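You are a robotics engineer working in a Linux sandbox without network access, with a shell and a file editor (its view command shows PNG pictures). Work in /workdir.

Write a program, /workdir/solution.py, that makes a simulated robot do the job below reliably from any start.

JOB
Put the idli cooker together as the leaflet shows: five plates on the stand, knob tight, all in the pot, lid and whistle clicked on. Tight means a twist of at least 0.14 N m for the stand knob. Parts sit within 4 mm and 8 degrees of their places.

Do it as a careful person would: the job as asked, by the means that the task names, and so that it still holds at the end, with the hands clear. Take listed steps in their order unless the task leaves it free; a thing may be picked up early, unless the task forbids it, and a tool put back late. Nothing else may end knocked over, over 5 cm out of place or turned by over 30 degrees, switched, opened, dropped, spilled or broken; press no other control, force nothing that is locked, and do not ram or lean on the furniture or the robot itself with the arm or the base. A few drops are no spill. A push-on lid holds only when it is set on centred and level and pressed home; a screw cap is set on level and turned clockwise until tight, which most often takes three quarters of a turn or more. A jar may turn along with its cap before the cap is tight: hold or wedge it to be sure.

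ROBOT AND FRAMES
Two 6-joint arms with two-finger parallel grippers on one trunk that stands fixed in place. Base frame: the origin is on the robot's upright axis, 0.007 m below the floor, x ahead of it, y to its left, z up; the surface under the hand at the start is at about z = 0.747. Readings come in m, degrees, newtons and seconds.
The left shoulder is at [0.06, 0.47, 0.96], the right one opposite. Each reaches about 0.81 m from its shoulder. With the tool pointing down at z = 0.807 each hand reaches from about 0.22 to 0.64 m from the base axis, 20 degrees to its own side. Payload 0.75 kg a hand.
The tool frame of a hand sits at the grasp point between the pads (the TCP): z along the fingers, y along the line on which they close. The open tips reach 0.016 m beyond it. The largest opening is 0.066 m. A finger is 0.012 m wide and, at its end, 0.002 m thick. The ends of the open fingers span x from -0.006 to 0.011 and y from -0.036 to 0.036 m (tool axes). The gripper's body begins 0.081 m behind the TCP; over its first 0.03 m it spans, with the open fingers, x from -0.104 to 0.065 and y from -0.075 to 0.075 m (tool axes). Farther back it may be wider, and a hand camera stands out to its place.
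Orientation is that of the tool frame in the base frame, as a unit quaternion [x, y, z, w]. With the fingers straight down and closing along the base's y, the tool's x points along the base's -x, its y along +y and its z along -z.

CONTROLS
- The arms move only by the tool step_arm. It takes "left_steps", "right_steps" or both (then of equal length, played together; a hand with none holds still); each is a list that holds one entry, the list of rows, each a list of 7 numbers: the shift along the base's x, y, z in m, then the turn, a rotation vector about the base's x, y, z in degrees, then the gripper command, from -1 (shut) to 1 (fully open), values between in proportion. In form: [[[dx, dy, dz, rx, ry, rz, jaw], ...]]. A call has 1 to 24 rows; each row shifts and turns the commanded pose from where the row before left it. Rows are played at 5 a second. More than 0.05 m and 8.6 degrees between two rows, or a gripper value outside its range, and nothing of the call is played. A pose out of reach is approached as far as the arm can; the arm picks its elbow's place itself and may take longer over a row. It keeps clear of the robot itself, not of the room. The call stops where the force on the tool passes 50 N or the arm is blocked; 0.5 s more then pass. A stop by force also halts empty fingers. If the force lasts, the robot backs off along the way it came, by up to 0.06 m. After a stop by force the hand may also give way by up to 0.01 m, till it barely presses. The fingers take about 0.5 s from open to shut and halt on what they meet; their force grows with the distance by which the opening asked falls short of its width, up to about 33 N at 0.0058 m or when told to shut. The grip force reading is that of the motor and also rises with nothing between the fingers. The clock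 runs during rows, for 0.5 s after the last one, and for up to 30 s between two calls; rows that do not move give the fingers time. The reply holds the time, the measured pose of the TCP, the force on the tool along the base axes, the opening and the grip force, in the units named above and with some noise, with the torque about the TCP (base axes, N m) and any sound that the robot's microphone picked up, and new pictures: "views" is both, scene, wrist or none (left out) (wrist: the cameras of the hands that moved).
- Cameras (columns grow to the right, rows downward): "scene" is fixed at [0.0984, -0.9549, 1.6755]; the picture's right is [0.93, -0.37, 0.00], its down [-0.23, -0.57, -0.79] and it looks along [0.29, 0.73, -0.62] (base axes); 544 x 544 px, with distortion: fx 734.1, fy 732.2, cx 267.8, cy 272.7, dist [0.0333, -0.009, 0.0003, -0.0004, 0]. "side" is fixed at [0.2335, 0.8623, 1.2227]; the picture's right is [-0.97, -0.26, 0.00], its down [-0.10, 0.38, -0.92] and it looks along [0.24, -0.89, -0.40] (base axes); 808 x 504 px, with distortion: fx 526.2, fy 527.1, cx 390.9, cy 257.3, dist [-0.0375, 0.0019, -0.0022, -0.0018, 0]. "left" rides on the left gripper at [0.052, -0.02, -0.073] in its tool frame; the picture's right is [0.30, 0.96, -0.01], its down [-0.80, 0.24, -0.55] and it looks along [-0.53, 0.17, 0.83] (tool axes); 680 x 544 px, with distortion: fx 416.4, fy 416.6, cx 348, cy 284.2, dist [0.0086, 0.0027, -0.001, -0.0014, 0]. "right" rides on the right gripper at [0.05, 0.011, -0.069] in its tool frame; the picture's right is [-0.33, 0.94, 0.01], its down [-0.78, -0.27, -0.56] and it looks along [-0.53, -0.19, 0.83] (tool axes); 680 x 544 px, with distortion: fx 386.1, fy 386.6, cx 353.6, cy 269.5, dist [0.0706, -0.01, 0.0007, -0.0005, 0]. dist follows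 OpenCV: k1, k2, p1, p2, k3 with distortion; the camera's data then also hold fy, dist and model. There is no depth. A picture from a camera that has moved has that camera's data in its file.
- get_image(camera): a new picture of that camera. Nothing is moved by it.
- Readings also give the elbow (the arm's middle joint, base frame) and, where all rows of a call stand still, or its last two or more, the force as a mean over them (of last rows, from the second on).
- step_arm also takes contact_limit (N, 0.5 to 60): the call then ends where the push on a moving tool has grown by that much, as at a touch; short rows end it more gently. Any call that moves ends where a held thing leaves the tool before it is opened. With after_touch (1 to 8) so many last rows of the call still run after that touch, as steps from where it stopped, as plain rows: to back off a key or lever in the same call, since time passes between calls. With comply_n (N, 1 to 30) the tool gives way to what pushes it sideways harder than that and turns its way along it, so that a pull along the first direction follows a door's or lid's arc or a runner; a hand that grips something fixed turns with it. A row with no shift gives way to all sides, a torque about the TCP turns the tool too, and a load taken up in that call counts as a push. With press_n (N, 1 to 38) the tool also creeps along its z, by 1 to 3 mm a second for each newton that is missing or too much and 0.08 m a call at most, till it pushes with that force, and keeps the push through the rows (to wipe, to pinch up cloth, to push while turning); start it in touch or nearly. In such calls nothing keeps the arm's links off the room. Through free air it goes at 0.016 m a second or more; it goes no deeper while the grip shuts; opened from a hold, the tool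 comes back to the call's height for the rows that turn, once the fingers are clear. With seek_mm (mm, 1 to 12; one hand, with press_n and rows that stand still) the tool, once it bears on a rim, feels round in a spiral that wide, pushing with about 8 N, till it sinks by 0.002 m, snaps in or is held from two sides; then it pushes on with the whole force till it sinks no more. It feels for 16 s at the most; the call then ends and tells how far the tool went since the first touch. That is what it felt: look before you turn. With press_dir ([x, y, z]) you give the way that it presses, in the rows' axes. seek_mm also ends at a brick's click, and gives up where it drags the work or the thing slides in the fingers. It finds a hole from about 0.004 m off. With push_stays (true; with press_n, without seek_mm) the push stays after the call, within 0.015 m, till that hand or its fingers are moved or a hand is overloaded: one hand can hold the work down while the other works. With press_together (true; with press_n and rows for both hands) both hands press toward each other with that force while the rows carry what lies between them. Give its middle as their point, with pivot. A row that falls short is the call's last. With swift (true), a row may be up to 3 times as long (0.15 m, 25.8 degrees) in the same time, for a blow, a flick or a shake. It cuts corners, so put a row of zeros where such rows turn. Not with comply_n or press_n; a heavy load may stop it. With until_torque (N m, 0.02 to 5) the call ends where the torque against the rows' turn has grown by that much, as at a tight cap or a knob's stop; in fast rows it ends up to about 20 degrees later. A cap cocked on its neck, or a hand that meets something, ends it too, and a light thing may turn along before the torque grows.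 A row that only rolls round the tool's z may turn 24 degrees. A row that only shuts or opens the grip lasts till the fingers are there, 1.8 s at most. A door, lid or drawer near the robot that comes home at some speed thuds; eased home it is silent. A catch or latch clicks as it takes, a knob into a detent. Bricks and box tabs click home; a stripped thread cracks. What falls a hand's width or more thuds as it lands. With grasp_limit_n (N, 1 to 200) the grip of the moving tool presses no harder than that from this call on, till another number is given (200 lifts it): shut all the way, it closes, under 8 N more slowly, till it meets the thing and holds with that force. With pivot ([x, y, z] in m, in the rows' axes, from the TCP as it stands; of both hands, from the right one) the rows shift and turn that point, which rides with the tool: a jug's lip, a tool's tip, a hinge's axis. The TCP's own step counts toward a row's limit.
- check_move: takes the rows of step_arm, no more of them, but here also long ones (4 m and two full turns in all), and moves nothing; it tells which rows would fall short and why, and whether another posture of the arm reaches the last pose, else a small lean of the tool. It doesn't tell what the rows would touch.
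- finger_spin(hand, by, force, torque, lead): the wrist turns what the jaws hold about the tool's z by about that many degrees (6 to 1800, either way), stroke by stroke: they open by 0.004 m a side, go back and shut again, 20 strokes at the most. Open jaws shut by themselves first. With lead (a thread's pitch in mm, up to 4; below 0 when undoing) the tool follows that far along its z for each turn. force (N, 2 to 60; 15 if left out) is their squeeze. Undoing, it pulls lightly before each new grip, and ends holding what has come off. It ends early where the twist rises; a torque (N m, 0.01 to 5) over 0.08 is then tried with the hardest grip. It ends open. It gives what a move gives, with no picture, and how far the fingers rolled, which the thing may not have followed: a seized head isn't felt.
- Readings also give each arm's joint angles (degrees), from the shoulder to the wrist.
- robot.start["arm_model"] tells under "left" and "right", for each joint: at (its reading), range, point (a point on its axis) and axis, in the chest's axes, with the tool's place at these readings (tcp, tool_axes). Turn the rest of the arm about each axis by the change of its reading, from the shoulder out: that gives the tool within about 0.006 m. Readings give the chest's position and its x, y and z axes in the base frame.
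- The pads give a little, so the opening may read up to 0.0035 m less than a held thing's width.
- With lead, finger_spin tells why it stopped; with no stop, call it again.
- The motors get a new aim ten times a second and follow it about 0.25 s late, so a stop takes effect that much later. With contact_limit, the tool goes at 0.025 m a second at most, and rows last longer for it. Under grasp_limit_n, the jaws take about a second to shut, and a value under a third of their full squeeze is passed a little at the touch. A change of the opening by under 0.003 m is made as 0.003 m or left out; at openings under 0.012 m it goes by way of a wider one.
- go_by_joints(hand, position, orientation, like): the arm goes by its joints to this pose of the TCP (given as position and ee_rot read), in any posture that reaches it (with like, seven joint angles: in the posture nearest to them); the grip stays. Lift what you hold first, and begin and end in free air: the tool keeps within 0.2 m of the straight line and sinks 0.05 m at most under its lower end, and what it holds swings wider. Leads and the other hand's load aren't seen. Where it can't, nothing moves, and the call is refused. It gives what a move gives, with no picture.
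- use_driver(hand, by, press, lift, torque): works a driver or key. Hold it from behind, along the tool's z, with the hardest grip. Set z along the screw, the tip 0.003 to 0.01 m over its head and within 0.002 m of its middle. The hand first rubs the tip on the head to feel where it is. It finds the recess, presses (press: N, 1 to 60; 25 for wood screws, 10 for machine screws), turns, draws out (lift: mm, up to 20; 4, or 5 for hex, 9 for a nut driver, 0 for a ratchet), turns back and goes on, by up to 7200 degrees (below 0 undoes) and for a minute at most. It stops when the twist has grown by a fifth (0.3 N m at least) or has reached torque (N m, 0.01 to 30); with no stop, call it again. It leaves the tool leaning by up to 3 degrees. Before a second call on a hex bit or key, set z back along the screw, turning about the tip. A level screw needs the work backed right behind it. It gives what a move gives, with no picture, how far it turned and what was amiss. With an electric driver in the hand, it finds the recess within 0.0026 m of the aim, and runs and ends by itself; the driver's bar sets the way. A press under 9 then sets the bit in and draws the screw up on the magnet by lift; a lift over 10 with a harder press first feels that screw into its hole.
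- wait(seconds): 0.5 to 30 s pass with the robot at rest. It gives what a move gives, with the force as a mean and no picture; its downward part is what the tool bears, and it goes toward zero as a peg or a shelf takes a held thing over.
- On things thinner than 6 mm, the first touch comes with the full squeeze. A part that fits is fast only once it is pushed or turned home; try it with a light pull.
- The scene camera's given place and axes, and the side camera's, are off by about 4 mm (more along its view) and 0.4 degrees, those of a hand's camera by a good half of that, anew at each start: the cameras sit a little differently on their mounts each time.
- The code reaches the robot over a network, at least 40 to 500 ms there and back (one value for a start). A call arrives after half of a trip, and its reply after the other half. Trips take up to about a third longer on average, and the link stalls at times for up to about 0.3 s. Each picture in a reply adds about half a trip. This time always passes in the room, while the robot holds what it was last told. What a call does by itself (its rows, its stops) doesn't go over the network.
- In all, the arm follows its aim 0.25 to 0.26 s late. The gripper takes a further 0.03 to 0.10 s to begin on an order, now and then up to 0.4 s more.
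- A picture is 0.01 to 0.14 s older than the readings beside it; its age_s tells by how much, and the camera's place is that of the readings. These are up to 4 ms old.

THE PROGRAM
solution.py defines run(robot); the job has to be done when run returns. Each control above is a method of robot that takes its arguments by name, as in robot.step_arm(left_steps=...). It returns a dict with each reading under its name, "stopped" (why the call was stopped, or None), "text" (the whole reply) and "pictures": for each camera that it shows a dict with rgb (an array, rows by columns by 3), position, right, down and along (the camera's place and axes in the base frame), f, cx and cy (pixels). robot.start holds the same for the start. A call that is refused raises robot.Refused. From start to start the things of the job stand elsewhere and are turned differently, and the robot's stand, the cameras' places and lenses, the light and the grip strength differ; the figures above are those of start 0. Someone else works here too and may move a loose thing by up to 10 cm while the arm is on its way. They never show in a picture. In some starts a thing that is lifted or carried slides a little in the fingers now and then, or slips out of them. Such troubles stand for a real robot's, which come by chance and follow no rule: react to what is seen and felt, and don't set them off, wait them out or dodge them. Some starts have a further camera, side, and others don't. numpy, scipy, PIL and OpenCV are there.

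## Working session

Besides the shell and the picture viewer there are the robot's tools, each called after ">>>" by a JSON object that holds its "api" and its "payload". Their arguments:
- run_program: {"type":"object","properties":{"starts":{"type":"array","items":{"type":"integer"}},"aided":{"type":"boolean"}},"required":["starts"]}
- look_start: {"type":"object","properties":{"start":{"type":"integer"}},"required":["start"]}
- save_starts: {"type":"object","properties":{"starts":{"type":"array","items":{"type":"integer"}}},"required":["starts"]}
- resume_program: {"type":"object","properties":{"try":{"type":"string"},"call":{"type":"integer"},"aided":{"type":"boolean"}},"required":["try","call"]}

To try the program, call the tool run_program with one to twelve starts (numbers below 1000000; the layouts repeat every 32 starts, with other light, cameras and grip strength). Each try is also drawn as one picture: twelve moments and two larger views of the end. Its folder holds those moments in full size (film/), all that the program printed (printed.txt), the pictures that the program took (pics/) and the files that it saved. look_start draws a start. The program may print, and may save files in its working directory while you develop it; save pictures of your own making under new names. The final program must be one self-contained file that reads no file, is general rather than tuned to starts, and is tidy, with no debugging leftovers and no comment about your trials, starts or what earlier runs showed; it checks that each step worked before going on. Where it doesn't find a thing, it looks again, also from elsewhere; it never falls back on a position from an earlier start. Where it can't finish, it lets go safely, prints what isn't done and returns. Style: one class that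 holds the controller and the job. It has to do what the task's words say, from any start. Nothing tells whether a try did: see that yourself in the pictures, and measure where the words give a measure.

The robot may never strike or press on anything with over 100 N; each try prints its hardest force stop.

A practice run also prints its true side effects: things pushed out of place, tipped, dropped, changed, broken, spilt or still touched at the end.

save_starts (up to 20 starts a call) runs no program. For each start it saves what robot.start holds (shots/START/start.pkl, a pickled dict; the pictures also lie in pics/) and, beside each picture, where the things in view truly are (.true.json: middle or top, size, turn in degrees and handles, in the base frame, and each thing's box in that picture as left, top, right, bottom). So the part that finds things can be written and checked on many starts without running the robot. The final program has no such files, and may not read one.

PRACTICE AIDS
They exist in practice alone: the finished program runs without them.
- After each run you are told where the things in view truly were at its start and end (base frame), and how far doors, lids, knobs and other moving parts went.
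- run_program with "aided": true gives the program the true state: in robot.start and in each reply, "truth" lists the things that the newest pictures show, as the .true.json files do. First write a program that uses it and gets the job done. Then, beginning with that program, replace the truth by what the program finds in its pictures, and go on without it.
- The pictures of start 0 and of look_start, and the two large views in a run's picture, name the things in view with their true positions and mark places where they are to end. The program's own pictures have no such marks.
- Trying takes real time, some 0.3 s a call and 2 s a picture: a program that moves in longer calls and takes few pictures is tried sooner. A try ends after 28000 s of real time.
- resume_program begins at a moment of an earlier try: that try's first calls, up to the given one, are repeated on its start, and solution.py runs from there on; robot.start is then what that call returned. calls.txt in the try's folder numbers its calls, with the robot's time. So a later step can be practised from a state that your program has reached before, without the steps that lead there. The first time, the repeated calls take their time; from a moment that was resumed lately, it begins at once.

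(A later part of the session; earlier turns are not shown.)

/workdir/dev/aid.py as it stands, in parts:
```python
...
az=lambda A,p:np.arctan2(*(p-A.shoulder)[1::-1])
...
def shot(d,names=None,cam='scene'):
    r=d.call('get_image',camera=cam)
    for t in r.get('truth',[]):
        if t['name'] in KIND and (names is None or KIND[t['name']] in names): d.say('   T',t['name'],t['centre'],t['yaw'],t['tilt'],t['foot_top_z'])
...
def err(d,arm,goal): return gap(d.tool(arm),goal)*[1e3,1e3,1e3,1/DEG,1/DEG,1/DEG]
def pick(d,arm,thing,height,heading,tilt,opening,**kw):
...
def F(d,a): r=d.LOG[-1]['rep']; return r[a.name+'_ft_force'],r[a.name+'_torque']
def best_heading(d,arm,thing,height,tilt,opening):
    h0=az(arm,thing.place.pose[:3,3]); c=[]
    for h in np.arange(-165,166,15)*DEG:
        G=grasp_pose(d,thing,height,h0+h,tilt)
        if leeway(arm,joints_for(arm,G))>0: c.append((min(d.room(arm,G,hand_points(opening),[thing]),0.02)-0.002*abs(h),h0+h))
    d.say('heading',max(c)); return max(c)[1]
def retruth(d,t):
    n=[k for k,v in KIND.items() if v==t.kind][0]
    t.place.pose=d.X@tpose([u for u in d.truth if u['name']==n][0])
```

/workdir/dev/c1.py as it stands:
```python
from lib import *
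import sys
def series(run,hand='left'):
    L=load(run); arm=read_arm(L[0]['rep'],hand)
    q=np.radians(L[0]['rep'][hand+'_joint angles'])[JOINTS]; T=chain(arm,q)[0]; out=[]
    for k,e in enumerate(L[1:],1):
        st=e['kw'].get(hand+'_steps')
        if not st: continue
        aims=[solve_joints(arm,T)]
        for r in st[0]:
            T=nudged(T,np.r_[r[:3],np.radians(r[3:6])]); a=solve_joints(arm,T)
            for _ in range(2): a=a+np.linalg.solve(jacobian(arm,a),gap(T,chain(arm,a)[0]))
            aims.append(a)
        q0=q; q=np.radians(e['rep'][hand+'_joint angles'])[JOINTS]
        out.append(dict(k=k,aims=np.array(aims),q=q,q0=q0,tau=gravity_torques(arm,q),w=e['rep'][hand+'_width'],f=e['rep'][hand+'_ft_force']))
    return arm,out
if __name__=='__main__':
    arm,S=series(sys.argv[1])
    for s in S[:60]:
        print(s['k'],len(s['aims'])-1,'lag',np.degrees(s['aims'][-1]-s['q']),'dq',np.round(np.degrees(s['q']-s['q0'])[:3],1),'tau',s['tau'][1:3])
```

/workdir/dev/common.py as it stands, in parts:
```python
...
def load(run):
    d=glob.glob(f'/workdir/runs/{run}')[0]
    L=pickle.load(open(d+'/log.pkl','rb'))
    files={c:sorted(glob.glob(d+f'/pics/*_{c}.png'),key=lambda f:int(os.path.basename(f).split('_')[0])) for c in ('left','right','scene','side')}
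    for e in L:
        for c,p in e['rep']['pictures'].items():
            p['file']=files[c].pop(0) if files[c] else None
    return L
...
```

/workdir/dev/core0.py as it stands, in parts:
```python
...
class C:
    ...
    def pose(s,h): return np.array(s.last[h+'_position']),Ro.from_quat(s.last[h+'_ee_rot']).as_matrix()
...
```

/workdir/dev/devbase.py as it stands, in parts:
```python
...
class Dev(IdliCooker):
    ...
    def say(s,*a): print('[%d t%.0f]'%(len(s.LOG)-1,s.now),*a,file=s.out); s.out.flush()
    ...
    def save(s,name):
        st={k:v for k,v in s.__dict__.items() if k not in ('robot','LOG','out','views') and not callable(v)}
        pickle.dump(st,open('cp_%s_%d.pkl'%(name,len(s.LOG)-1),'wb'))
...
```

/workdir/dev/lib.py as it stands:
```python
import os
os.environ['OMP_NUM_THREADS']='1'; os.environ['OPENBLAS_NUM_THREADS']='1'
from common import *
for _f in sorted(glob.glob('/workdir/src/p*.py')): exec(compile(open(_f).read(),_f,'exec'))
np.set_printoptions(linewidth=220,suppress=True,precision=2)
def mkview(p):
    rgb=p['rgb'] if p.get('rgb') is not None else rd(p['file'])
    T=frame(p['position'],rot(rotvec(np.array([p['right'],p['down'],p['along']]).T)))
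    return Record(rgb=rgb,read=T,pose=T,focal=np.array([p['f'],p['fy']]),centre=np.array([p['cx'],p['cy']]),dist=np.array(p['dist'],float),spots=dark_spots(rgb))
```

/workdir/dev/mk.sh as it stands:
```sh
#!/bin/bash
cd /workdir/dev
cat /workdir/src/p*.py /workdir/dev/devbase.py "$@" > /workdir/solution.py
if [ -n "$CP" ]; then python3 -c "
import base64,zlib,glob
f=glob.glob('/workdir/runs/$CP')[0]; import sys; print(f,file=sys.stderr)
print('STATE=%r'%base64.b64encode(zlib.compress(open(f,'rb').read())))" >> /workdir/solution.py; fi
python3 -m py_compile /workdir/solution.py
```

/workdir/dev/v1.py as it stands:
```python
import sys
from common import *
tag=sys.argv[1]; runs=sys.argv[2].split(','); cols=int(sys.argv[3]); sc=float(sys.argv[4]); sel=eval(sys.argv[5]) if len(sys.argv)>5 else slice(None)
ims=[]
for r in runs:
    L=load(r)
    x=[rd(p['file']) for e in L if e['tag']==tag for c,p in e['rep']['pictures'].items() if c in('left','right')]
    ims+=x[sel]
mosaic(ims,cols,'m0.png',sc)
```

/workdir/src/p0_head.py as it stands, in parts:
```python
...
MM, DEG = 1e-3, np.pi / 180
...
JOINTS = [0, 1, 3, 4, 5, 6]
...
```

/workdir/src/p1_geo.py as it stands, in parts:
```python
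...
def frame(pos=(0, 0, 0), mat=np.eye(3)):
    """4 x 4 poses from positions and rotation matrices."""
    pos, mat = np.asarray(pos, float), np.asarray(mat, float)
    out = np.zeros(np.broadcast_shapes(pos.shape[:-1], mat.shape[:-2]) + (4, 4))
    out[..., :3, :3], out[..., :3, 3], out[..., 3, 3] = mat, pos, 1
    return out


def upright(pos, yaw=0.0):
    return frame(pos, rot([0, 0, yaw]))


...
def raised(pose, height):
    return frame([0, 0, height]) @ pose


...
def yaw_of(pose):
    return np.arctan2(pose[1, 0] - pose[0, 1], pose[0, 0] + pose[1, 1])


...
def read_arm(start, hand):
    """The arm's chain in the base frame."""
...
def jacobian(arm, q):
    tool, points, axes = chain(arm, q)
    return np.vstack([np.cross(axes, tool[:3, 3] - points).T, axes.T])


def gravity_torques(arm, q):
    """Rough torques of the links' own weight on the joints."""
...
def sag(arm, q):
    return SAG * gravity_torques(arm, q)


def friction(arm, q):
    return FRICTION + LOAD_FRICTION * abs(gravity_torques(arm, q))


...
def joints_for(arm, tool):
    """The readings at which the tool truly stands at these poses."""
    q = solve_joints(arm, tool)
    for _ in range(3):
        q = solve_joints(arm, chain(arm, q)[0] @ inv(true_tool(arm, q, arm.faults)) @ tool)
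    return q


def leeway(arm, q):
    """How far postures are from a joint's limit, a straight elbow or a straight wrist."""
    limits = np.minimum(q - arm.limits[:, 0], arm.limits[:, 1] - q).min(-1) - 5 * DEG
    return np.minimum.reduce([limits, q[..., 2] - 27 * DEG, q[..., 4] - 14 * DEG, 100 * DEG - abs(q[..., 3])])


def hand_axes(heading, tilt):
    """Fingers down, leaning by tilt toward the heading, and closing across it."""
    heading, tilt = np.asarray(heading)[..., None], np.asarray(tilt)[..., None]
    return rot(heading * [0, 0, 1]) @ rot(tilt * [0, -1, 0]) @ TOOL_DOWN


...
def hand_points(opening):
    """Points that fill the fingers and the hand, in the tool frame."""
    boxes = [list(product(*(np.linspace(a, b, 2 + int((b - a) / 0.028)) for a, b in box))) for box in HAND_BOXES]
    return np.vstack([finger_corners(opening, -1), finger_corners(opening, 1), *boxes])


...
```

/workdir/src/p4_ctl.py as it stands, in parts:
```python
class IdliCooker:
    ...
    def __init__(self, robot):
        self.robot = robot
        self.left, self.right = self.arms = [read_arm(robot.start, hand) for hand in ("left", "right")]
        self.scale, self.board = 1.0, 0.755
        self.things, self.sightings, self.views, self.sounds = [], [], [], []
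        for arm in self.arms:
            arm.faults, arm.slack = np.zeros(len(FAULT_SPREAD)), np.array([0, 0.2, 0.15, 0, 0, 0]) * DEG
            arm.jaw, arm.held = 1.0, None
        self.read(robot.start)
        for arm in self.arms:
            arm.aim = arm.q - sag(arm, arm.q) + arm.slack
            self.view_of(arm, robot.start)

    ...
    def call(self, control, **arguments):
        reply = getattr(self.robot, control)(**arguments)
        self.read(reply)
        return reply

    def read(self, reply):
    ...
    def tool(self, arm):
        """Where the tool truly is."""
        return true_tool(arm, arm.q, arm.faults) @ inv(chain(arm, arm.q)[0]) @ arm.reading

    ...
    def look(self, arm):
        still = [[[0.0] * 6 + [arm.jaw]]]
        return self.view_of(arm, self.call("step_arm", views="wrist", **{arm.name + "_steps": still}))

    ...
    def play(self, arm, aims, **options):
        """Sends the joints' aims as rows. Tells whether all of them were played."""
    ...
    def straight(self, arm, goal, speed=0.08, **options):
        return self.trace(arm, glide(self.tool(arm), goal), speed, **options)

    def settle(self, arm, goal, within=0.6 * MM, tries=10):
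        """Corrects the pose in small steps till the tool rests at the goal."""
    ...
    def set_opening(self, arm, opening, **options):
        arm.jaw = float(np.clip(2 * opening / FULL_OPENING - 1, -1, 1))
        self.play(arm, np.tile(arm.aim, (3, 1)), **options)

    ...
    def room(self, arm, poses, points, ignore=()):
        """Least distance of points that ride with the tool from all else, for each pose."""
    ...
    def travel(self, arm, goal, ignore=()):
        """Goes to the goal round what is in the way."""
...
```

```bash
cd /workdir/dev && cat > e7.py <<'E'
def roll(d,arm,to,step=8,**kw):
    n=1+int(abs(to-arm.aim[5])/(step*DEG)); aims=np.tile(arm.aim,(n,1)); aims[:,5]=np.linspace(arm.aim[5],to,n+1)[1:]
    return d.play(arm,aims,**kw)
def main(d):
    L=d.left; S=d.get('stand'); K=d.get('knob'); H=az(L,S.place.pose[:3,3])
    at=lambda z:frame(S.place.pose[:3,3]+[0,0,z*MM*d.scale+L.grip[2,3]],d.tool(L)[:3,:3])
    for z in (130,126,124):
        d.straight(L,at(z),0.02); d.say('z',z,err(d,L,at(z)),*F(d,L))
    d.say(L.limits/DEG,L.q/DEG)
    for i in range(8):
        for a in (60,-40,-140):
            if L.aim[5]>a*DEG: roll(d,L,a*DEG); d.say('roll',a,(L.aim-L.q)[5]/DEG,err(d,L,at(121))[:3],*F(d,L))
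        shot(d,['knob','stand'])
        d.set_opening(L,0.040); roll(d,L,160*DEG,20); d.set_opening(L,0)
    d.look(L); d.save('tight')
E
CP=011_start28/cp_knob* ./mk.sh aid.py e7.py; python3 v1.py job 011_start28 4 0.55 "slice(0,4)"
```

```text
/workdir/runs/011_start28/cp_knob_149.pkl
```

>>> {"api": "resume_program", "payload": {"try": "011_start28", "call": 149, "aided": true}}

```text
start 28: the program ran to its end; ended at 438 s after 59 calls; force stops 0; side effects: idli knob is still touched; picture: runs/012_start28/film.png
truly, at the start (base frame, m): idli pot middle [0.536, -0.021, 0.833], turned -81.0 degrees; idli stand middle [0.406, 0.177, 0.824], turned 164.0 degrees; idli plate middle [0.326, 0.306, 0.773], turned -34.0 degrees; idli plate middle [0.275, 0.524, 0.77], turned -25.0 degrees; idli plate middle [0.505, 0.304, 0.773], turned 55.0 degrees; idli plate middle [0.492, 0.456, 0.773], turned -104.0 degrees; idli plate middle [0.55, 0.159, 0.773], turned -24.0 degrees; stand knob middle [0.281, 0.103, 0.769], turned -156.0 degrees; idli pot lid middle [0.364, -0.057, 0.783], turned 79.0 degrees; whistle middle [0.314, 0.032, 0.769], turned -119.0 degrees; green board middle [0.436, 0.196, 0.752], turned -84.0 degrees; yellow sweet box right front ear middle [0.558, -0.255, 0.748], turned to -0.0 degrees (shut 90.0, open 0.0); mango sweet middle [0.711, -0.02, 0.792], turned 98.0 degrees; mango sweet middle [0.712, -0.084, 0.792], turned -85.0 degrees; yellow sweet box inner wall middle [0.667, -0.195, 0.748], turned to 0.0 degrees (shut 90.0, open 0.0)
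truly, at the end (base frame, m): idli pot middle [0.536, -0.021, 0.833], turned -81.0 degrees; idli stand middle [0.402, 0.18, 0.824], turned 102.0 degrees; idli plate middle [0.403, 0.18, 0.824], turned -132.0 degrees; idli plate middle [0.403, 0.18, 0.784], turned -128.0 degrees; idli plate middle [0.403, 0.18, 0.843], turned -15.0 degrees; idli plate middle [0.403, 0.18, 0.804], turned 107.0 degrees; idli plate middle [0.402, 0.18, 0.863], turned -132.0 degrees; stand knob middle [0.402, 0.18, 0.891], turned -167.0 degrees; idli pot lid middle [0.364, -0.057, 0.783], turned 79.0 degrees; whistle middle [0.314, 0.032, 0.769], turned -119.0 degrees; green board middle [0.436, 0.196, 0.752], turned -84.0 degrees; mango sweet middle [0.711, -0.02, 0.792], turned 98.0 degrees; idli cooker leaflet middle [0.776, 0.268, 0.879], turned -82.0 degrees; yellow sweet box right back ear middle [0.579, -0.455, 0.748], turned to 0.0 degrees (shut 90.0, open 0.0); yellow sweet box right side middle [0.569, -0.357, 0.748], turned to 0.0 degrees (shut 90.0, open 0.0); yellow sweet box right lid wing middle [0.599, -0.551, 0.748], turned to 0.0 degrees (shut 90.0, open 0.0)
truly, parts that move: yellow sweet box right front ear turns from 90 (shut) to 0 (open) degrees: -0 at the start, -0 to -0 on the way, -0 at the end; yellow sweet box inner wall turns from 90 (shut) to 0 (open) degrees: 0 at the start, 0 to 0 on the way, 0 at the end; yellow sweet box right back ear turns from 90 (shut) to 0 (open) degrees: 0 at the start, 0 to 0 on the way, 0 at the end; yellow sweet box right side turns from 90 (shut) to 0 (open) degrees: 0 at the start, 0 to 0 on the way, 0 at the end; yellow sweet box right lid wing turns from 90 (shut) to 0 (open) degrees: 0 at the start, 0 to 0 on the way,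 0 at the end
```

```bash
cd /workdir && cat runs/012*/out.txt | cut -c1-200; tail -3 runs/011*/calls.txt
```

```text
[1 t301] z 130 [ 1.  -0.1  1.1  0.   0.   0. ] [7.6, -7.2, 13.5] [0.19, 0.36, -0.04]
[2 t302] z 126 [ 0.8 -0.3  1.   0.   0.   0. ] [9.7, -6.9, 14.3] [0.08, 0.55, 0.04]
[3 t303] z 124 [ 0.9 -0.2  2.9  0.   0.   0. ] [9.8, -6.0, 17.5] [0.13, 0.56, 0.01]
[3 t303] [[-175.  175.]
 [-104.   70.]
 [   2.  178.]
 [-175.  175.]
 [-105.  126.]
 [-175.  175.]] [40.1 24.3 85.8 -1.  71.3 -3.8]
[4 t305] roll -40 -0.6000000000000009 [ 0.5 -0.4  5.9] [2.4, -0.7, 12.0] [-0.27, 0.41, 0.06]
[5 t308] roll -140 -0.5999999999999881 [ 0.3 -0.4  5.6] [3.6, 0.2, 11.4] [-0.13, 0.37, 0.14]
[6 t308]    T idli stand [0.407, 0.176, 0.824] 164.0 0 [0.758, 0.89]
[6 t308]    T stand knob [0.407, 0.176, 0.895] 131.0 0 [0.884, 0.906]
[10 t319] roll 60 -0.5000000000000071 [-2.2  0.9 -4. ] [-6.0, 4.7, 0.7] [-0.11, -0.47, 0.02]
[11 t322] roll -40 -0.29999999999999405 [-3.3  1.1 -4.4] [-3.6, 2.9, 1.5] [-0.04, -0.3, -0.01]
[12 t326] roll -140 -0.5999999999999881 [-3.5  1.8 -4.3] [-5.8, 5.2, 2.9] [-0.26, -0.11, 0.05]
[13 t326]    T idli stand [0.406, 0.179, 0.825] 128.0 1 [0.758, 0.891]
[13 t326]    T stand knob [0.406, 0.178, 0.895] -169.0 1 [0.883, 0.906]
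[17 t336] roll 60 -0.200000000000013 [-2.4  0.9 -5.4] [5.6, -6.2, 5.7] [0.21, 0.01, 0.05]
[18 t340] roll -40 -0.2000000000000003 [-2.7  1.  -5.5] [-7.4, 6.1, -1.2] [-0.44, -0.52, 0.07]
[19 t343] roll -140 -0.49999999999999434 [-2.7  2.  -5.2] [1.0, 0.4, 1.0] [0.1, 0.3, 0.09]
[20 t343]    T idli stand [0.402, 0.179, 0.825] 84.0 1 [0.758, 0.892]
[20 t343]    T stand knob [0.403, 0.178, 0.894] -109.0 1 [0.883, 0.906]
[24 t354] roll 60 -0.200000000000013 [-2.5  0.9 -5. ] [6.0, -4.6, 4.4] [0.25, 0.04, -0.01]
[25 t357] roll -40 -0.2000000000000003 [-2.7  0.6 -5.1] [-6.3, 5.2, 0.0] [-0.18, -0.36, -0.02]
[26 t360] roll -140 -0.4000000000000006 [-2.9  2.  -5.4] [-8.2, 6.7, 0.2] [-0.15, -0.22, 0.04]
[27 t360]    T idli stand [0.4, 0.178, 0.825] -68.0 1 [0.758, 0.891]
[27 t360]    T stand knob [0.4, 0.178, 0.893] -48.0 1 [0.882, 0.905]
[31 t371] roll 60 -0.200000000000013 [-2.5  0.7 -5.2] [5.5, -5.6, 4.0] [0.23, 0.04, 0.03]
[32 t374] roll -40 0.20000000000000664 [-3.3  1.1 -5.3] [-7.3, 6.4, -0.4] [-0.34, -0.42, -0.01]
[33 t378] roll -140 0.0 [-2.7  2.3 -5.9] [0.3, 1.1, 0.5] [0.26, 0.14, 0.02]
[34 t378]    T idli stand [0.4, 0.178, 0.825] 178.0 1 [0.758, 0.891]
[34 t378]    T stand knob [0.4, 0.178, 0.893] 12.0 1 [0.882, 0.904]
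[38 t388] roll 60 -0.30000000000000676 [-3.3  1.7 -6.6] [-0.8, 1.9, 3.7] [0.07, -0.14, 0.05]
[39 t392] roll -40 0.0 [-3.7  2.  -6.4] [-7.4, 5.6, -0.2] [0.13, -0.04, -0.03]
[40 t395] roll -140 -0.49999999999999434 [-2.9  1.4 -6.4] [0.4, 0.0, -0.6] [0.09, 0.18, 0.05]
[41 t395]    T idli stand [0.4, 0.178, 0.825] 41.0 1 [0.758, 0.891]
[41 t395]    T stand knob [0.4, 0.177, 0.893] 72.0 1 [0.881, 0.904]
[45 t406] roll 60 0.2000000000000003 [-3.   0.5 -6.4] [-6.1, 4.9, -0.1] [-0.4, -0.67, -0.04]
[46 t409] roll -40 0.10000000000000014 [-4.2  1.6 -6.6] [-8.4, 5.4, 0.7] [0.05, -0.09, -0.02]
[47 t412] roll -140 -0.30000000000000676 [-2.9  2.2 -6.9] [-0.6, 2.4, 0.5] [0.21, 0.05, 0.02]
[48 t412]    T idli stand [0.4, 0.179, 0.825] -123.0 1 [0.758, 0.891]
[48 t412]    T stand knob [0.401, 0.178, 0.892] 132.0 1 [0.881, 0.904]
[52 t423] roll 60 0.2000000000000003 [-2.5  0.1 -6.4] [3.6, -4.0, 3.5] [0.09, -0.06, 0.03]
[53 t426] roll -40 0.4000000000000006 [-3.4  1.6 -6.6] [-2.4, 1.3, 0.6] [0.11, 0.05, 0.0]
[54 t429] roll -140 -0.4000000000000006 [-3.6  2.4 -6.5] [-4.7, 4.2, -0.2] [0.21, 0.12, 0.0]
[55 t429]    T idli stand [0.399, 0.179, 0.825] 101.0 1 [0.758, 0.892]
[55 t429]    T stand knob [0.399, 0.178, 0.892] -167.0 1 [0.881, 0.904]
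160 415.7 s finger_spin
161 415.9 s get_image
162 416.9 s step_arm
```

View /workdir/dev/m0.png

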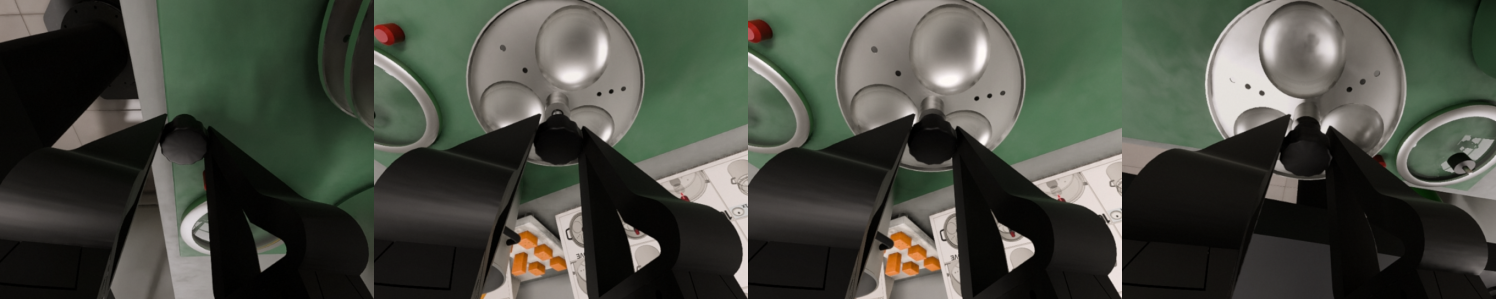

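```bash
cd /workdir/dev && cat > c4.py <<'E'
from c1 import *
for run in ('010_start5','011_start28'):
    L=load(run); arm=read_arm(L[0]['rep'],'left'); X=[];Y=[]
    for k in range(2,120):
        r=L[k]['rep']
        if 'left_ft_force' not in r or 'aim' not in L[k+1]: continue
        q=np.radians(r['left_joint angles'])[JOINTS]; aim=L[k+1]['aim']['left'][0]
        X.append(np.c_[(aim-q)/DEG,gravity_torques(arm,q)]); Y.append(-jacobian(arm,q).T@np.r_[r['left_ft_force'],r['left_torque']])
    X=np.array(X);Y=np.array(Y)
    for j in range(6):
        A=np.c_[X[:,j],np.ones(len(X))] if 0<j<5 else np.c_[X[:,j,0],np.ones(len(X))]
        c=np.linalg.lstsq(A,Y[:,j],rcond=None)[0]
        print(run,j,'K Nm/deg, grav, const',c,'res %.3f of %.3f'%((A@c-Y[:,j]).std(),Y[:,j].std()),'p5/95',np.percentile(Y[:,j],[5,95]))
E
python3 c4.py
```

```text
010_start5 0 K Nm/deg, grav, const [0.57 0.07] res 0.379 of 0.395 p5/95 [-0.59  0.54]
010_start5 1 K Nm/deg, grav, const [ 0.91 -0.19  1.92] res 2.207 of 2.460 p5/95 [-4.25  2.8 ]
010_start5 2 K Nm/deg, grav, const [ 2.94 -1.61  3.86] res 3.330 of 3.856 p5/95 [-6.68  4.63]
010_start5 3 K Nm/deg, grav, const [ 0.11 -0.58 -0.04] res 0.200 of 0.207 p5/95 [-0.33  0.28]
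010_start5 4 K Nm/deg, grav, const [-0.45  9.62 -0.27] res 2.343 of 2.477 p5/95 [-5.95  2.99]
010_start5 5 K Nm/deg, grav, const [0.02 0.01] res 0.048 of 0.048 p5/95 [-0.07  0.08]
011_start28 0 K Nm/deg, grav, const [ 1.54 -0.16] res 0.310 of 0.430 p5/95 [-0.66  0.64]
011_start28 1 K Nm/deg, grav, const [1.58 0.07 1.21] res 1.689 of 2.220 p5/95 [-3.89  3.02]
011_start28 2 K Nm/deg, grav, const [ 6.3   1.14 -1.63] res 1.488 of 3.232 p5/95 [-5.3   4.38]
011_start28 3 K Nm/deg, grav, const [-0.22 -0.14 -0.07] res 0.179 of 0.185 p5/95 [-0.35  0.25]
011_start28 4 K Nm/deg, grav, const [-0.3   1.55  0.4 ] res 1.840 of 1.849 p5/95 [-2.86  2.65]
011_start28 5 K Nm/deg, grav, const [-0.   -0.01] res 0.044 of 0.044 p5/95 [-0.07  0.06]
```

```bash
cd /workdir/dev && cat > c4.py <<'E'
from c1 import *
for run in ('010_start5','011_start28'):
    L=load(run); arm=read_arm(L[0]['rep'],'left')
    for mode in ('pinv','three'):
        A=[];b=[];A2=[];b2=[]
        for k in range(2,120):
            r=L[k]['rep']
            if 'left_ft_force' not in r or 'aim' not in L[k+1]: continue
            q=np.radians(r['left_joint angles'])[JOINTS]; aim=L[k+1]['aim']['left'][0]
            J=jacobian(arm,q); M=np.linalg.pinv(J[:3].T) if mode=='pinv' else np.c_[inv(J[:3,:3].T),np.zeros((3,3))]
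            A.append(np.c_[(M*((aim-q)/DEG))[:,:3],(M*gravity_torques(arm,q))[:,1:3],M[:,:3]]); b.append(-np.array(r['left_ft_force']))
            M=np.linalg.pinv(J[3:].T) if mode=='pinv' else np.c_[np.zeros((3,3)),inv(J[3:,3:].T)]
            A2.append(np.c_[(M*((aim-q)/DEG)),M[:,3:]]); b2.append(-np.array(r['left_torque']))
        for A,b in ((A,b),(A2,b2)):
            A=np.vstack(A);b=np.hstack(b); c=np.linalg.lstsq(A,b,rcond=None)[0]
            print(run,mode,c,'res %.3f of %.3f'%((A@c-b).std(),b.std()))
E
python3 c4.py
```

```text
010_start5 pinv [ 0.61  2.36  4.05  0.53 -3.13  0.09 -0.61  7.67] res 6.851 of 8.568
010_start5 pinv [ 0.08 -0.26 -0.27  0.08  0.67  0.01  0.01 -0.17  0.  ] res 0.180 of 0.202
010_start5 three [ 0.53  1.75  0.92  0.41 -1.6   0.06 -0.76  3.68] res 6.621 of 8.568
010_start5 three [ 0.   -0.    0.    0.07  0.3  -0.03  0.01  0.02  0.  ] res 0.188 of 0.202
011_start28 pinv [ 1.84  2.35  8.17  0.33  1.48 -0.22  0.09 -2.11] res 3.311 of 6.496
011_start28 pinv [ 0.08 -0.44 -0.35  0.29  0.93  0.18  0.03 -0.46 -0.05] res 0.117 of 0.170
011_start28 three [ 1.51  1.62  3.71  0.19  0.84 -0.17  0.63 -0.95] res 3.872 of 6.496
011_start28 three [ 0.    0.    0.    0.15  0.56 -0.04  0.   -0.03 -0.01] res 0.143 of 0.170
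```

```bash
cd /workdir/dev && cat > c4.py <<'E'
from c1 import *
for run in ('009_start5','010_start5','011_start28'):
    L=load(run); arm=read_arm(L[0]['rep'],'left'); D=[]
    for k in range(2,len(L)-1):
        r=L[k]['rep']
        if r['stopped'] or L[k]['name']=='finger_spin': break
        if 'left_ft_force' not in r or 'aim' not in L[k+1]: continue
        q=np.radians(r['left_joint angles'])[JOINTS]; aim=L[k+1]['aim']['left'][0]
        D.append((q,(aim-q)/DEG,np.r_[r['left_ft_force'],r['left_torque']]))
    for mode,w,lam in [('three',0,0)]+[('dls',w,l) for w in (1,.3,.1,.05,.02) for l in (0.001,.02,.05)]:
        A=[];b=[]
        for (q0,l0,f0),(q,l,f) in zip(D,D[1:]):
            if abs(q-q0).max()>3*DEG: continue
            J=jacobian(arm,q)
            if mode=='three': M=np.zeros((6,6)); M[:3,:3]=inv(J[:3,:3].T); M[3:,3:]=inv(J[3:,3:].T)
            else:
                W=np.diag([1,1,1,w,w,w]); Jw=W@J; M=W@inv(Jw@Jw.T+lam**2*np.eye(6))@Jw
            s=np.array([1,1,1,15,15,15])
            A.append(M*(l-l0)*s[:,None]); b.append(-(f-f0)*s)
        A=np.vstack(A);b=np.hstack(b); c=np.linalg.lstsq(A,b,rcond=None)[0]; res=(A@c-b).reshape(-1,6).std(0)
        if mode=='three': best=(9,); print(run,'three',c,res)
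        elif norm(res)<best[0]: best=(norm(res),w,lam,c,res)
    print(run,best)
E
python3 c4.py
```

```text
009_start5 three [ 1.55  1.54  1.51  0.22  0.49 -0.05] [7.28 4.94 3.02 2.53 3.55 1.05]
009_start5 (9,)
010_start5 three [ 1.17  2.14  2.57  0.37  0.43 -0.08] [8.78 5.77 4.9  3.08 4.81 1.01]
010_start5 (9,)
011_start28 three [ 1.42  2.18  3.22 -0.03  0.1   0.03] [7.14 4.83 3.3  2.22 2.83 0.82]
011_start28 (9,)
```

```bash
cd /workdir/dev && sed -i 's/                arm.aim = arm.q - sag(arm, arm.q) + arm.slack\n                return False/XX/' ../src/p4_ctl.py && python3 - <<'E'
s=open('/workdir/src/p4_ctl.py').read()
s=s.replace("""                arm.aim = arm.q - sag(arm, arm.q) + arm.slack
                return False""","""                arm.aim, arm.slack = arm.q, np.clip(sag(arm, arm.q), -limit, limit)
                return False""")
open('/workdir/src/p4_ctl.py','w').write(s)
E
cat >> aid.py <<'E'
def roll(d,arm,to,step=8,**kw):
    n=1+int(abs(to-arm.aim[5])/(step*DEG)); aims=np.tile(arm.aim,(n,1)); aims[:,5]=np.linspace(arm.aim[5],to,n+1)[1:]
    return d.play(arm,aims,**kw)
def lean(d,arm,depth):
    dq=np.linalg.solve(jacobian(arm,arm.q),[0,0,-depth,0,0,0]); dq[5]=0
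    dq[1]+=friction(arm,arm.q)[1]-arm.slack[1]
    d.play(arm,arm.aim+np.linspace(0,1,4+int(depth/0.004))[1:,None]*dq); return dq
def T(d,name): return [(t['centre'],t['yaw'],t['tilt']) for t in d.truth if t['name']==name]
E
cat > e7.py <<'E'
def main(d):
    L=d.left; S=d.get('stand'); K=d.get('knob'); H=az(L,S.place.pose[:3,3])
    at=lambda z:frame(S.place.pose[:3,3]+[0,0,z*MM*d.scale+L.grip[2,3]],d.tool(L)[:3,:3])
    for z in (130,126):
        d.straight(L,at(z),0.02); d.say('z',z,err(d,L,at(z)),*F(d,L))
    for i in range(9):
        sl=L.slack.copy(); dq=lean(d,L,0.010 if i<6 else 0.025)
        for a in np.arange(160,-161,-160 if i<5 else -40)[1:]:
            if L.aim[5]>a*DEG:
                roll(d,L,a*DEG); f=F(d,L); d.call('get_image',camera='scene') if i>=5 or a==-160 else 0
                d.say(i,'roll',a,'%.1f'%((L.aim-L.q)[5]/DEG),err(d,L,at(121))[:3],f[0][2],f[1][2],T(d,'idli stand')[0][1:],T(d,'stand knob')[0][0][2],T(d,'stand knob')[0][1])
                if f[1][2]>0.33: d.say(d.call('wait',seconds=1)['text'][:400]); d.play(L,[L.aim-dq]); L.slack=sl; d.set_opening(L,0.040); d.save('tight'); return
        d.play(L,L.aim-np.linspace(0,1,4)[1:,None]*dq); L.slack=sl
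        d.set_opening(L,0.040); roll(d,L,160*DEG,20); d.set_opening(L,0)
    d.look(L); d.save('tight')
E
CP=011_start28/cp_knob* ./mk.sh aid.py e7.py
```

```text
/workdir/runs/011_start28/cp_knob_149.pkl
```

>>> {"api": "resume_program", "payload": {"try": "011_start28", "call": 149, "aided": true}}

```text
start 28: the program ran to its end; ended at 482 s after 103 calls; force stops 0; side effects: the hand isn't clear of idli plate5; picture: runs/013_start28/film.png
truly, at the start (base frame, m): idli pot middle [0.536, -0.021, 0.833], turned -81.0 degrees; idli stand middle [0.406, 0.177, 0.824], turned 164.0 degrees; idli plate middle [0.326, 0.306, 0.773], turned -34.0 degrees; idli plate middle [0.275, 0.524, 0.77], turned -25.0 degrees; idli plate middle [0.505, 0.304, 0.773], turned 55.0 degrees; idli plate middle [0.492, 0.456, 0.773], turned -104.0 degrees; idli plate middle [0.55, 0.159, 0.773], turned -24.0 degrees; stand knob middle [0.281, 0.103, 0.769], turned -156.0 degrees; idli pot lid middle [0.364, -0.057, 0.783], turned 79.0 degrees; whistle middle [0.314, 0.032, 0.769], turned -119.0 degrees; green board middle [0.436, 0.196, 0.752], turned -84.0 degrees; yellow sweet box right front ear middle [0.558, -0.255, 0.748], turned to -0.0 degrees (shut 90.0, open 0.0); mango sweet middle [0.711, -0.02, 0.792], turned 98.0 degrees; mango sweet middle [0.712, -0.084, 0.792], turned -85.0 degrees; yellow sweet box inner wall middle [0.667, -0.195, 0.748], turned to 0.0 degrees (shut 90.0, open 0.0)
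truly, at the end (base frame, m): idli pot middle [0.536, -0.021, 0.833], turned -81.0 degrees; idli stand middle [0.396, 0.183, 0.824], turned 116.0 degrees; idli plate middle [0.396, 0.183, 0.823], turned -118.0 degrees; idli plate middle [0.396, 0.183, 0.784], turned -114.0 degrees; idli plate middle [0.396, 0.183, 0.843], turned -1.0 degrees; idli plate middle [0.396, 0.183, 0.803], turned 121.0 degrees; idli plate middle [0.396, 0.183, 0.863], turned -118.0 degrees; stand knob middle [0.396, 0.183, 0.889], turned 33.0 degrees; idli pot lid middle [0.364, -0.057, 0.783], turned 79.0 degrees; whistle middle [0.314, 0.032, 0.769], turned -119.0 degrees; green board middle [0.436, 0.196, 0.752], turned -84.0 degrees; mango sweet middle [0.711, -0.02, 0.792], turned 98.0 degrees; idli cooker leaflet middle [0.776, 0.268, 0.879], turned -82.0 degrees; yellow sweet box right back ear middle [0.579, -0.455, 0.748], turned to 0.0 degrees (shut 90.0, open 0.0); yellow sweet box right side middle [0.569, -0.357, 0.748], turned to 0.0 degrees (shut 90.0, open 0.0); yellow sweet box right lid wing middle [0.599, -0.551, 0.748], turned to 0.0 degrees (shut 90.0, open 0.0)
truly, parts that move: yellow sweet box right front ear turns from 90 (shut) to 0 (open) degrees: -0 at the start, -0 to -0 on the way, -0 at the end; yellow sweet box inner wall turns from 90 (shut) to 0 (open) degrees: 0 at the start, 0 to 0 on the way, 0 at the end; yellow sweet box right back ear turns from 90 (shut) to 0 (open) degrees: 0 at the start, 0 to 0 on the way, 0 at the end; yellow sweet box right side turns from 90 (shut) to 0 (open) degrees: 0 at the start, 0 to 0 on the way, 0 at the end; yellow sweet box right lid wing turns from 90 (shut) to 0 (open) degrees: 0 at the start, 0 to 0 on the way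, 0 at the end
```

```bash
cd /workdir && cat runs/013*/out.txt | cut -c1-200
```

```text
[1 t301] z 130 [ 0.9 -0.1  1.3  0.   0.   0. ] [8.8, -6.1, 13.0] [0.2, 0.37, 0.0]
[2 t302] z 126 [0.6 0.1 0.8 0.  0.  0. ] [9.5, -6.9, 16.6] [0.09, 0.55, 0.0]
[5 t309] 0 roll -160 -0.9 [ 1.9 -1.4  5.2] 16.9 0.15 (164.0, 0) 0.895 111.0
[11 t324] 1 roll 0 -0.3 [ 1.8 -2.6 -2.1] 11.4 0.01 (165.0, 0) 0.894 -48.0
[13 t329] 1 roll -160 -0.6 [ 0.5 -1.9 -2.9] 17.0 0.12 (165.0, 0) 0.894 152.0
[19 t345] 2 roll 0 -0.1 [ 1.1 -2.  -3.6] 13.2 -0.03 (165.0, 0) 0.893 -8.0
[21 t350] 2 roll -160 -0.7 [-0.1 -1.9 -4.1] 14.0 0.1 (165.0, 0) 0.893 -168.0
[27 t366] 3 roll 0 -0.2 [ 0.7 -0.3 -4. ] 14.6 0.1 (163.0, 0) 0.893 32.0
[29 t371] 3 roll -160 -0.7 [ 2.4 -1.3 -4.3] 12.4 0.07 (163.0, 0) 0.892 -128.0
[35 t386] 4 roll 0 -0.4 [ 0.7 -0.8 -4.5] 16.0 0.14 (163.0, 0) 0.892 73.0
[37 t391] 4 roll -160 -0.5 [ 2.5 -1.4 -5.3] 16.9 0.15 (163.0, 0) 0.891 -87.0
[44 t404] 5 roll 120 -0.4 [ 0.2 -1.3 -5.7] 14.9 0.09 (165.0, 0) 0.891 -127.0
[46 t406] 5 roll 80 -0.3 [ 0.2 -1.2 -5.8] 14.7 0.09 (165.0, 0) 0.891 -167.0
[48 t408] 5 roll 40 -0.4 [ 0.6 -0.9 -5.9] 13.8 0.1 (164.0, 0) 0.891 153.0
[50 t411] 5 roll 0 -0.4 [ 0.7 -0.5 -5.9] 15.0 0.15 (164.0, 0) 0.891 113.0
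[52 t413] 5 roll -40 -0.4 [ 1.  -0.1 -6. ] 12.6 0.08 (163.0, 0) 0.891 74.0
[54 t415] 5 roll -80 -0.5 [ 1.5 -0.3 -6.4] 13.6 0.08 (163.0, 0) 0.891 33.0
[56 t417] 5 roll -120 -0.4 [ 1.9 -0.7 -6.7] 14.0 0.12 (163.0, 0) 0.891 -7.0
[58 t419] 5 roll -160 -0.4 [ 1.9 -1.2 -6.8] 15.1 0.11 (164.0, 0) 0.89 -46.0
[65 t433] 6 roll 120 -0.3 [ 3.1 -4.1 -7.4] 30.9 0.12 (164.0, 0) 0.89 -86.0
[67 t435] 6 roll 80 -0.2 [ 3.  -4.1 -7.6] 24.9 0.09 (163.0, 0) 0.89 -127.0
[69 t437] 6 roll 40 -0.2 [ 3.4 -4.  -7.9] 28.0 0.1 (163.0, 0) 0.89 -167.0
[71 t440] 6 roll 0 -0.2 [ 3.8 -3.5 -8.4] 27.6 0.09 (163.0, 0) 0.89 154.0
[73 t442] 6 roll -40 -0.2 [ 4.1 -3.3 -8.8] 22.4 0.1 (162.0, 0) 0.89 113.0
[75 t444] 6 roll -80 -0.6 [ 4.6 -3.3 -9.1] 21.6 0.1 (162.0, 0) 0.89 74.0
[77 t446] 6 roll -120 -0.6 [ 5.3 -3.6 -9.3] 23.2 0.04 (162.0, 0) 0.89 33.0
[79 t449] 6 roll -160 -0.2 [ 5.  -4.4 -9.4] 22.0 0.03 (162.0, 0) 0.89 -7.0
[86 t462] 7 roll 120 -0.6 [ 1.8 -5.3 -7.7] 27.4 0.15 (164.0, 0) 0.889 -47.0
[88 t464] 7 roll 80 -0.3 [ 2.  -4.9 -8. ] 28.0 0.09 (161.0, 0) 0.889 -87.0
[90 t467] 7 roll 40 -0.3 [ 3.7 -3.4 -8.3] 29.7 0.12 (159.0, 0) 0.889 -127.0
[92 t469] 7 roll 0 -0.4 [ 5.4 -0.8 -9.1] 28.8 0.14 (158.0, 0) 0.889 -167.0
[94 t471] 7 roll -40 -0.2 [ 7.4  0.6 -9. ] 21.9 0.16 (158.0, 0) 0.889 153.0
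[96 t473] 7 roll -80 -0.7 [ 8.1 -0.6 -9.3] 23.3 0.22 (156.0, 0) 0.889 113.0
[98 t476] 7 roll -120 -1.0 [ 6.1 -3.4 -9.7] 22.0 0.27 (152.0, 0) 0.889 73.0
[100 t478] 7 roll -160 -1.5 [ 3.2 -5.4 -9.9] 22.0 0.38 (117.0, 0) 0.889 34.0
[101 t480] time: 479.8
left_position: [0.4124, 0.1744, 0.8906]
left_ee_rot: [0.985, -0.172, 0.006, -0.004]
left_ft_force: [-2.1, 1.0, 21.1]
left_mean force: [-1.59, 0.86, 21.11]
left_torque: [-0.48, 0.05, 0.27]
left_width: 0.0226
left_gripper_force: 33.1
left_joint angles: [40.3, 25.2, 0.0, 87.5, -0.9, 66.9, -159.1]
left_elbow: [0.1979, 0.352, 1.206]
right_position: [0.3389, -0.452, 1.0575]
right_ee_rot: [0.
```

```bash
cd /workdir/dev && tail -2 ../runs/013*/calls.txt; ls ../runs/013*/ | grep cp_; cat > e8.py <<'E'
def down(d,L,at,zs,lim=4):
    for z in zs:
        d.straight(L,at(z),0.03); e=err(d,L,at(z)); d.say('z',z,e,F(d,L)[0])
        if e[2]>lim: break
def main(d):
    L=d.left; S=d.get('stand'); K=d.get('knob'); P=d.get('pot'); LID=d.get('lid'); W=d.get('whistle')
    L.held=None; d.straight(L,raised(d.tool(L),0.05)); shot(d,[])
    retruth(d,S)
    S.parts=[(p,frame([0,0,(11+20*i)*MM])) for i,p in enumerate(d.plates)]+[(K,frame([0,0,0.121]))]
    def sync():
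        for p,s in S.parts: p.place=Record(pose=S.place.pose@s)
    sync()
    # pot by its rim
    c=P.place.pose[:3,3]; best=[]
    for a in np.arange(0,360,15)*DEG:
        for sgn in (1,-1):
            for t in (0,10,20,30,40):
                axes=hand_axes(a+sgn*90*DEG,t*DEG)
                G=frame(c+[0.0715*np.cos(a),0.0715*np.sin(a),0.151-0.010]-axes@[0.003,0,0],axes)
                if leeway(L,joints_for(L,raised(G,.04)))>0 and d.room(L,G,hand_points(.03),[P])>0.01: best.append((t,a,G))
    t,a,G=min(best,key=lambda b:b[0]); d.say('pot grasp',t,a/DEG)
    d.set_opening(L,0.03); d.travel(L,raised(G,.04),[P]); d.settle(L,raised(G,.035),2*MM); d.look(L); d.straight(L,G,.04); d.settle(L,G,1*MM); d.set_opening(L,0)
    d.say('width',L.opening,err(d,L,G)); L.held=P; L.grip=inv(d.tool(L))@P.place.pose
    d.straight(L,raised(G,.02),.03); d.say('lift',err(d,L,raised(G,.02)),*F(d,L)); d.settle(L,raised(G,.02),2*MM); shot(d,['pot']); d.look(L)
    y=yaw_of(P.place.pose)
    for xy,dy in (((0.575,0.15),10),((0.55,0.33),30),((0.44,0.40),45)):
        at=lambda z:upright([*xy,d.board+z*MM],y+dy*DEG)@inv(L.grip)
        d.straight(L,at(20),.06); d.say('via',err(d,L,at(20))); shot(d,['pot'])
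    down(d,L,at,(10,6,3,0,-3,-6),3)
    shot(d,['pot']); d.set_opening(L,0.03); L.held=None; d.straight(L,raised(d.tool(L),0.06)); shot(d,['pot','stand']); retruth(d,P); retruth(d,S); sync()
    # stack
    h=best_heading(d,L,S,127*MM,0,0.045); d.things=[t for t in d.things if t.kind not in ('knob',)]
    pick(d,L,S,127*MM,h,0,0.045); d.say(*F(d,L)); shot(d,['stand'])
    yaw=yaw_of(S.place.pose)-h+az(L,P.place.pose[:3,3])
    at=lambda z:upright(P.place.pose[:3,3]+[0,0,z*MM],yaw)@inv(L.grip)
    d.say('travel',d.travel(L,at(175)),err(d,L,at(175))); d.settle(L,at(160),1*MM); shot(d,['stand','pot']); d.look(L)
    down(d,L,at,(140,120,90,60,30,15,10,7,4,1,-2)); d.look(L)
    d.set_opening(L,0.045); L.held=None; d.straight(L,raised(d.tool(L),0.07)); d.look(L); shot(d,['stand','pot','knob','plate'],'left')
    S.place.pose=raised(P.place.pose,0.003); sync()
    # lid, through a put-down
    pick(d,L,LID,24*MM,az(L,LID.place.pose[:3,3]),15*DEG,0.045); d.say(*F(d,L)); d.look(L)
    at=lambda z:upright([0.40,0.16,d.board+z*MM],yaw_of(LID.place.pose)+15*DEG)@inv(L.grip)
    d.travel(L,at(30)); down(d,L,at,(10,6,3,0,-3,-6),3); d.set_opening(L,0.045); L.held=None; d.straight(L,raised(d.tool(L),0.07)); shot(d,['lid','pot']); retruth(d,LID); retruth(d,P)
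    pick(d,L,LID,24*MM,az(L,LID.place.pose[:3,3]),0,0.045); d.look(L)
    at=lambda z:upright(P.place.pose[:3,3]+[0,0,z*MM],yaw_of(LID.place.pose)+30*DEG)@inv(L.grip)
    d.say('travel',d.travel(L,at(175)),err(d,L,at(175))); d.settle(L,at(158),0.7*MM); shot(d,['lid','pot']); d.look(L)
    d.save('lid')
    down(d,L,at,(154,151,148,145,143,141,139,137),6); shot(d,['lid','pot']); d.look(L)
E
CP=013_start28/cp_tight* ./mk.sh aid.py e8.py
```

```text
251 480.7 s step_arm
252 482.2 s step_arm
cp_tight_103.pkl/workdir/runs/013_start28/cp_tight_103.pkl
```

>>> {"api": "resume_program", "payload": {"try": "013_start28", "call": 252, "aided": true}}

```text
start 28: the program ran to its end; ended at 666 s after 121 calls; force stops 5, the hardest at 50 N; side effects: idli lid is still touched; picture: runs/014_start28/film.png
truly, at the start (base frame, m): idli pot middle [0.536, -0.021, 0.833], turned -81.0 degrees; idli stand middle [0.406, 0.177, 0.824], turned 164.0 degrees; idli plate middle [0.326, 0.306, 0.773], turned -34.0 degrees; idli plate middle [0.275, 0.524, 0.77], turned -25.0 degrees; idli plate middle [0.505, 0.304, 0.773], turned 55.0 degrees; idli plate middle [0.492, 0.456, 0.773], turned -104.0 degrees; idli plate middle [0.55, 0.159, 0.773], turned -24.0 degrees; stand knob middle [0.281, 0.103, 0.769], turned -156.0 degrees; idli pot lid middle [0.364, -0.057, 0.783], turned 79.0 degrees; whistle middle [0.314, 0.032, 0.769], turned -119.0 degrees; green board middle [0.436, 0.196, 0.752], turned -84.0 degrees; yellow sweet box right front ear middle [0.558, -0.255, 0.748], turned to -0.0 degrees (shut 90.0, open 0.0); mango sweet middle [0.711, -0.02, 0.792], turned 98.0 degrees; mango sweet middle [0.712, -0.084, 0.792], turned -85.0 degrees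; yellow sweet box inner wall middle [0.667, -0.195, 0.748], turned to 0.0 degrees (shut 90.0, open 0.0)
truly, at the end (base frame, m): idli pot middle [0.443, 0.413, 0.833], turned -30.0 degrees; idli stand middle [0.446, 0.412, 0.828], turned 148.0 degrees; idli plate middle [0.446, 0.413, 0.827], turned -86.0 degrees; idli plate middle [0.446, 0.413, 0.787], turned -83.0 degrees; idli plate middle [0.446, 0.413, 0.847], turned 31.0 degrees; idli plate middle [0.446, 0.413, 0.807], turned 153.0 degrees; idli plate middle [0.446, 0.412, 0.866], turned -86.0 degrees; stand knob middle [0.446, 0.412, 0.893], turned 64.0 degrees; idli pot lid middle [0.443, 0.413, 0.925], turned 123.0 degrees; whistle middle [0.314, 0.032, 0.769], turned -119.0 degrees; green board middle [0.436, 0.196, 0.752], turned -84.0 degrees; idli cooker leaflet middle [0.776, 0.268, 0.879], turned -82.0 degrees; napkin middle [0.583, 0.707, 0.761], its own corners [[0.565, 0.655, 0.747], [0.517, 0.744, 0.77], [0.532, 0.732, 0.761], [0.656, 0.649, 0.747]], 29% lying open; yellow sweet box right back ear middle [0.579, -0.455, 0.748], turned to 0.0 degrees (shut 90.0, open 0.0); yellow sweet box right side middle [0.569, -0.357, 0.748], turned to 0.0 degrees (shut 90.0, open 0.0); yellow sweet box right lid wing middle [0.599, -0.551, 0.748], turned to 0.0 degrees (shut 90.0, open 0.0)
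truly, parts that move: yellow sweet box right front ear turns from 90 (shut) to 0 (open) degrees: -0 at the start, -0 to -0 on the way, -0 at the end; yellow sweet box inner wall turns from 90 (shut) to 0 (open) degrees: 0 at the start, 0 to 0 on the way, 0 at the end; yellow sweet box right back ear turns from 90 (shut) to 0 (open) degrees: 0 at the start, 0 to 0 on the way, 0 at the end; yellow sweet box right side turns from 90 (shut) to 0 (open) degrees: 0 at the start, 0 to 0 on the way, 0 at the end; yellow sweet box right lid wing turns from 90 (shut) to 0 (open) degrees: 0 at the start, 0 to 0 on the way, 0 at the end; yellow sweet box wall top turns from 90 (shut) to 0 (open) degrees: -0 at the start, -0 to -0 on the way, -0 at the end
```

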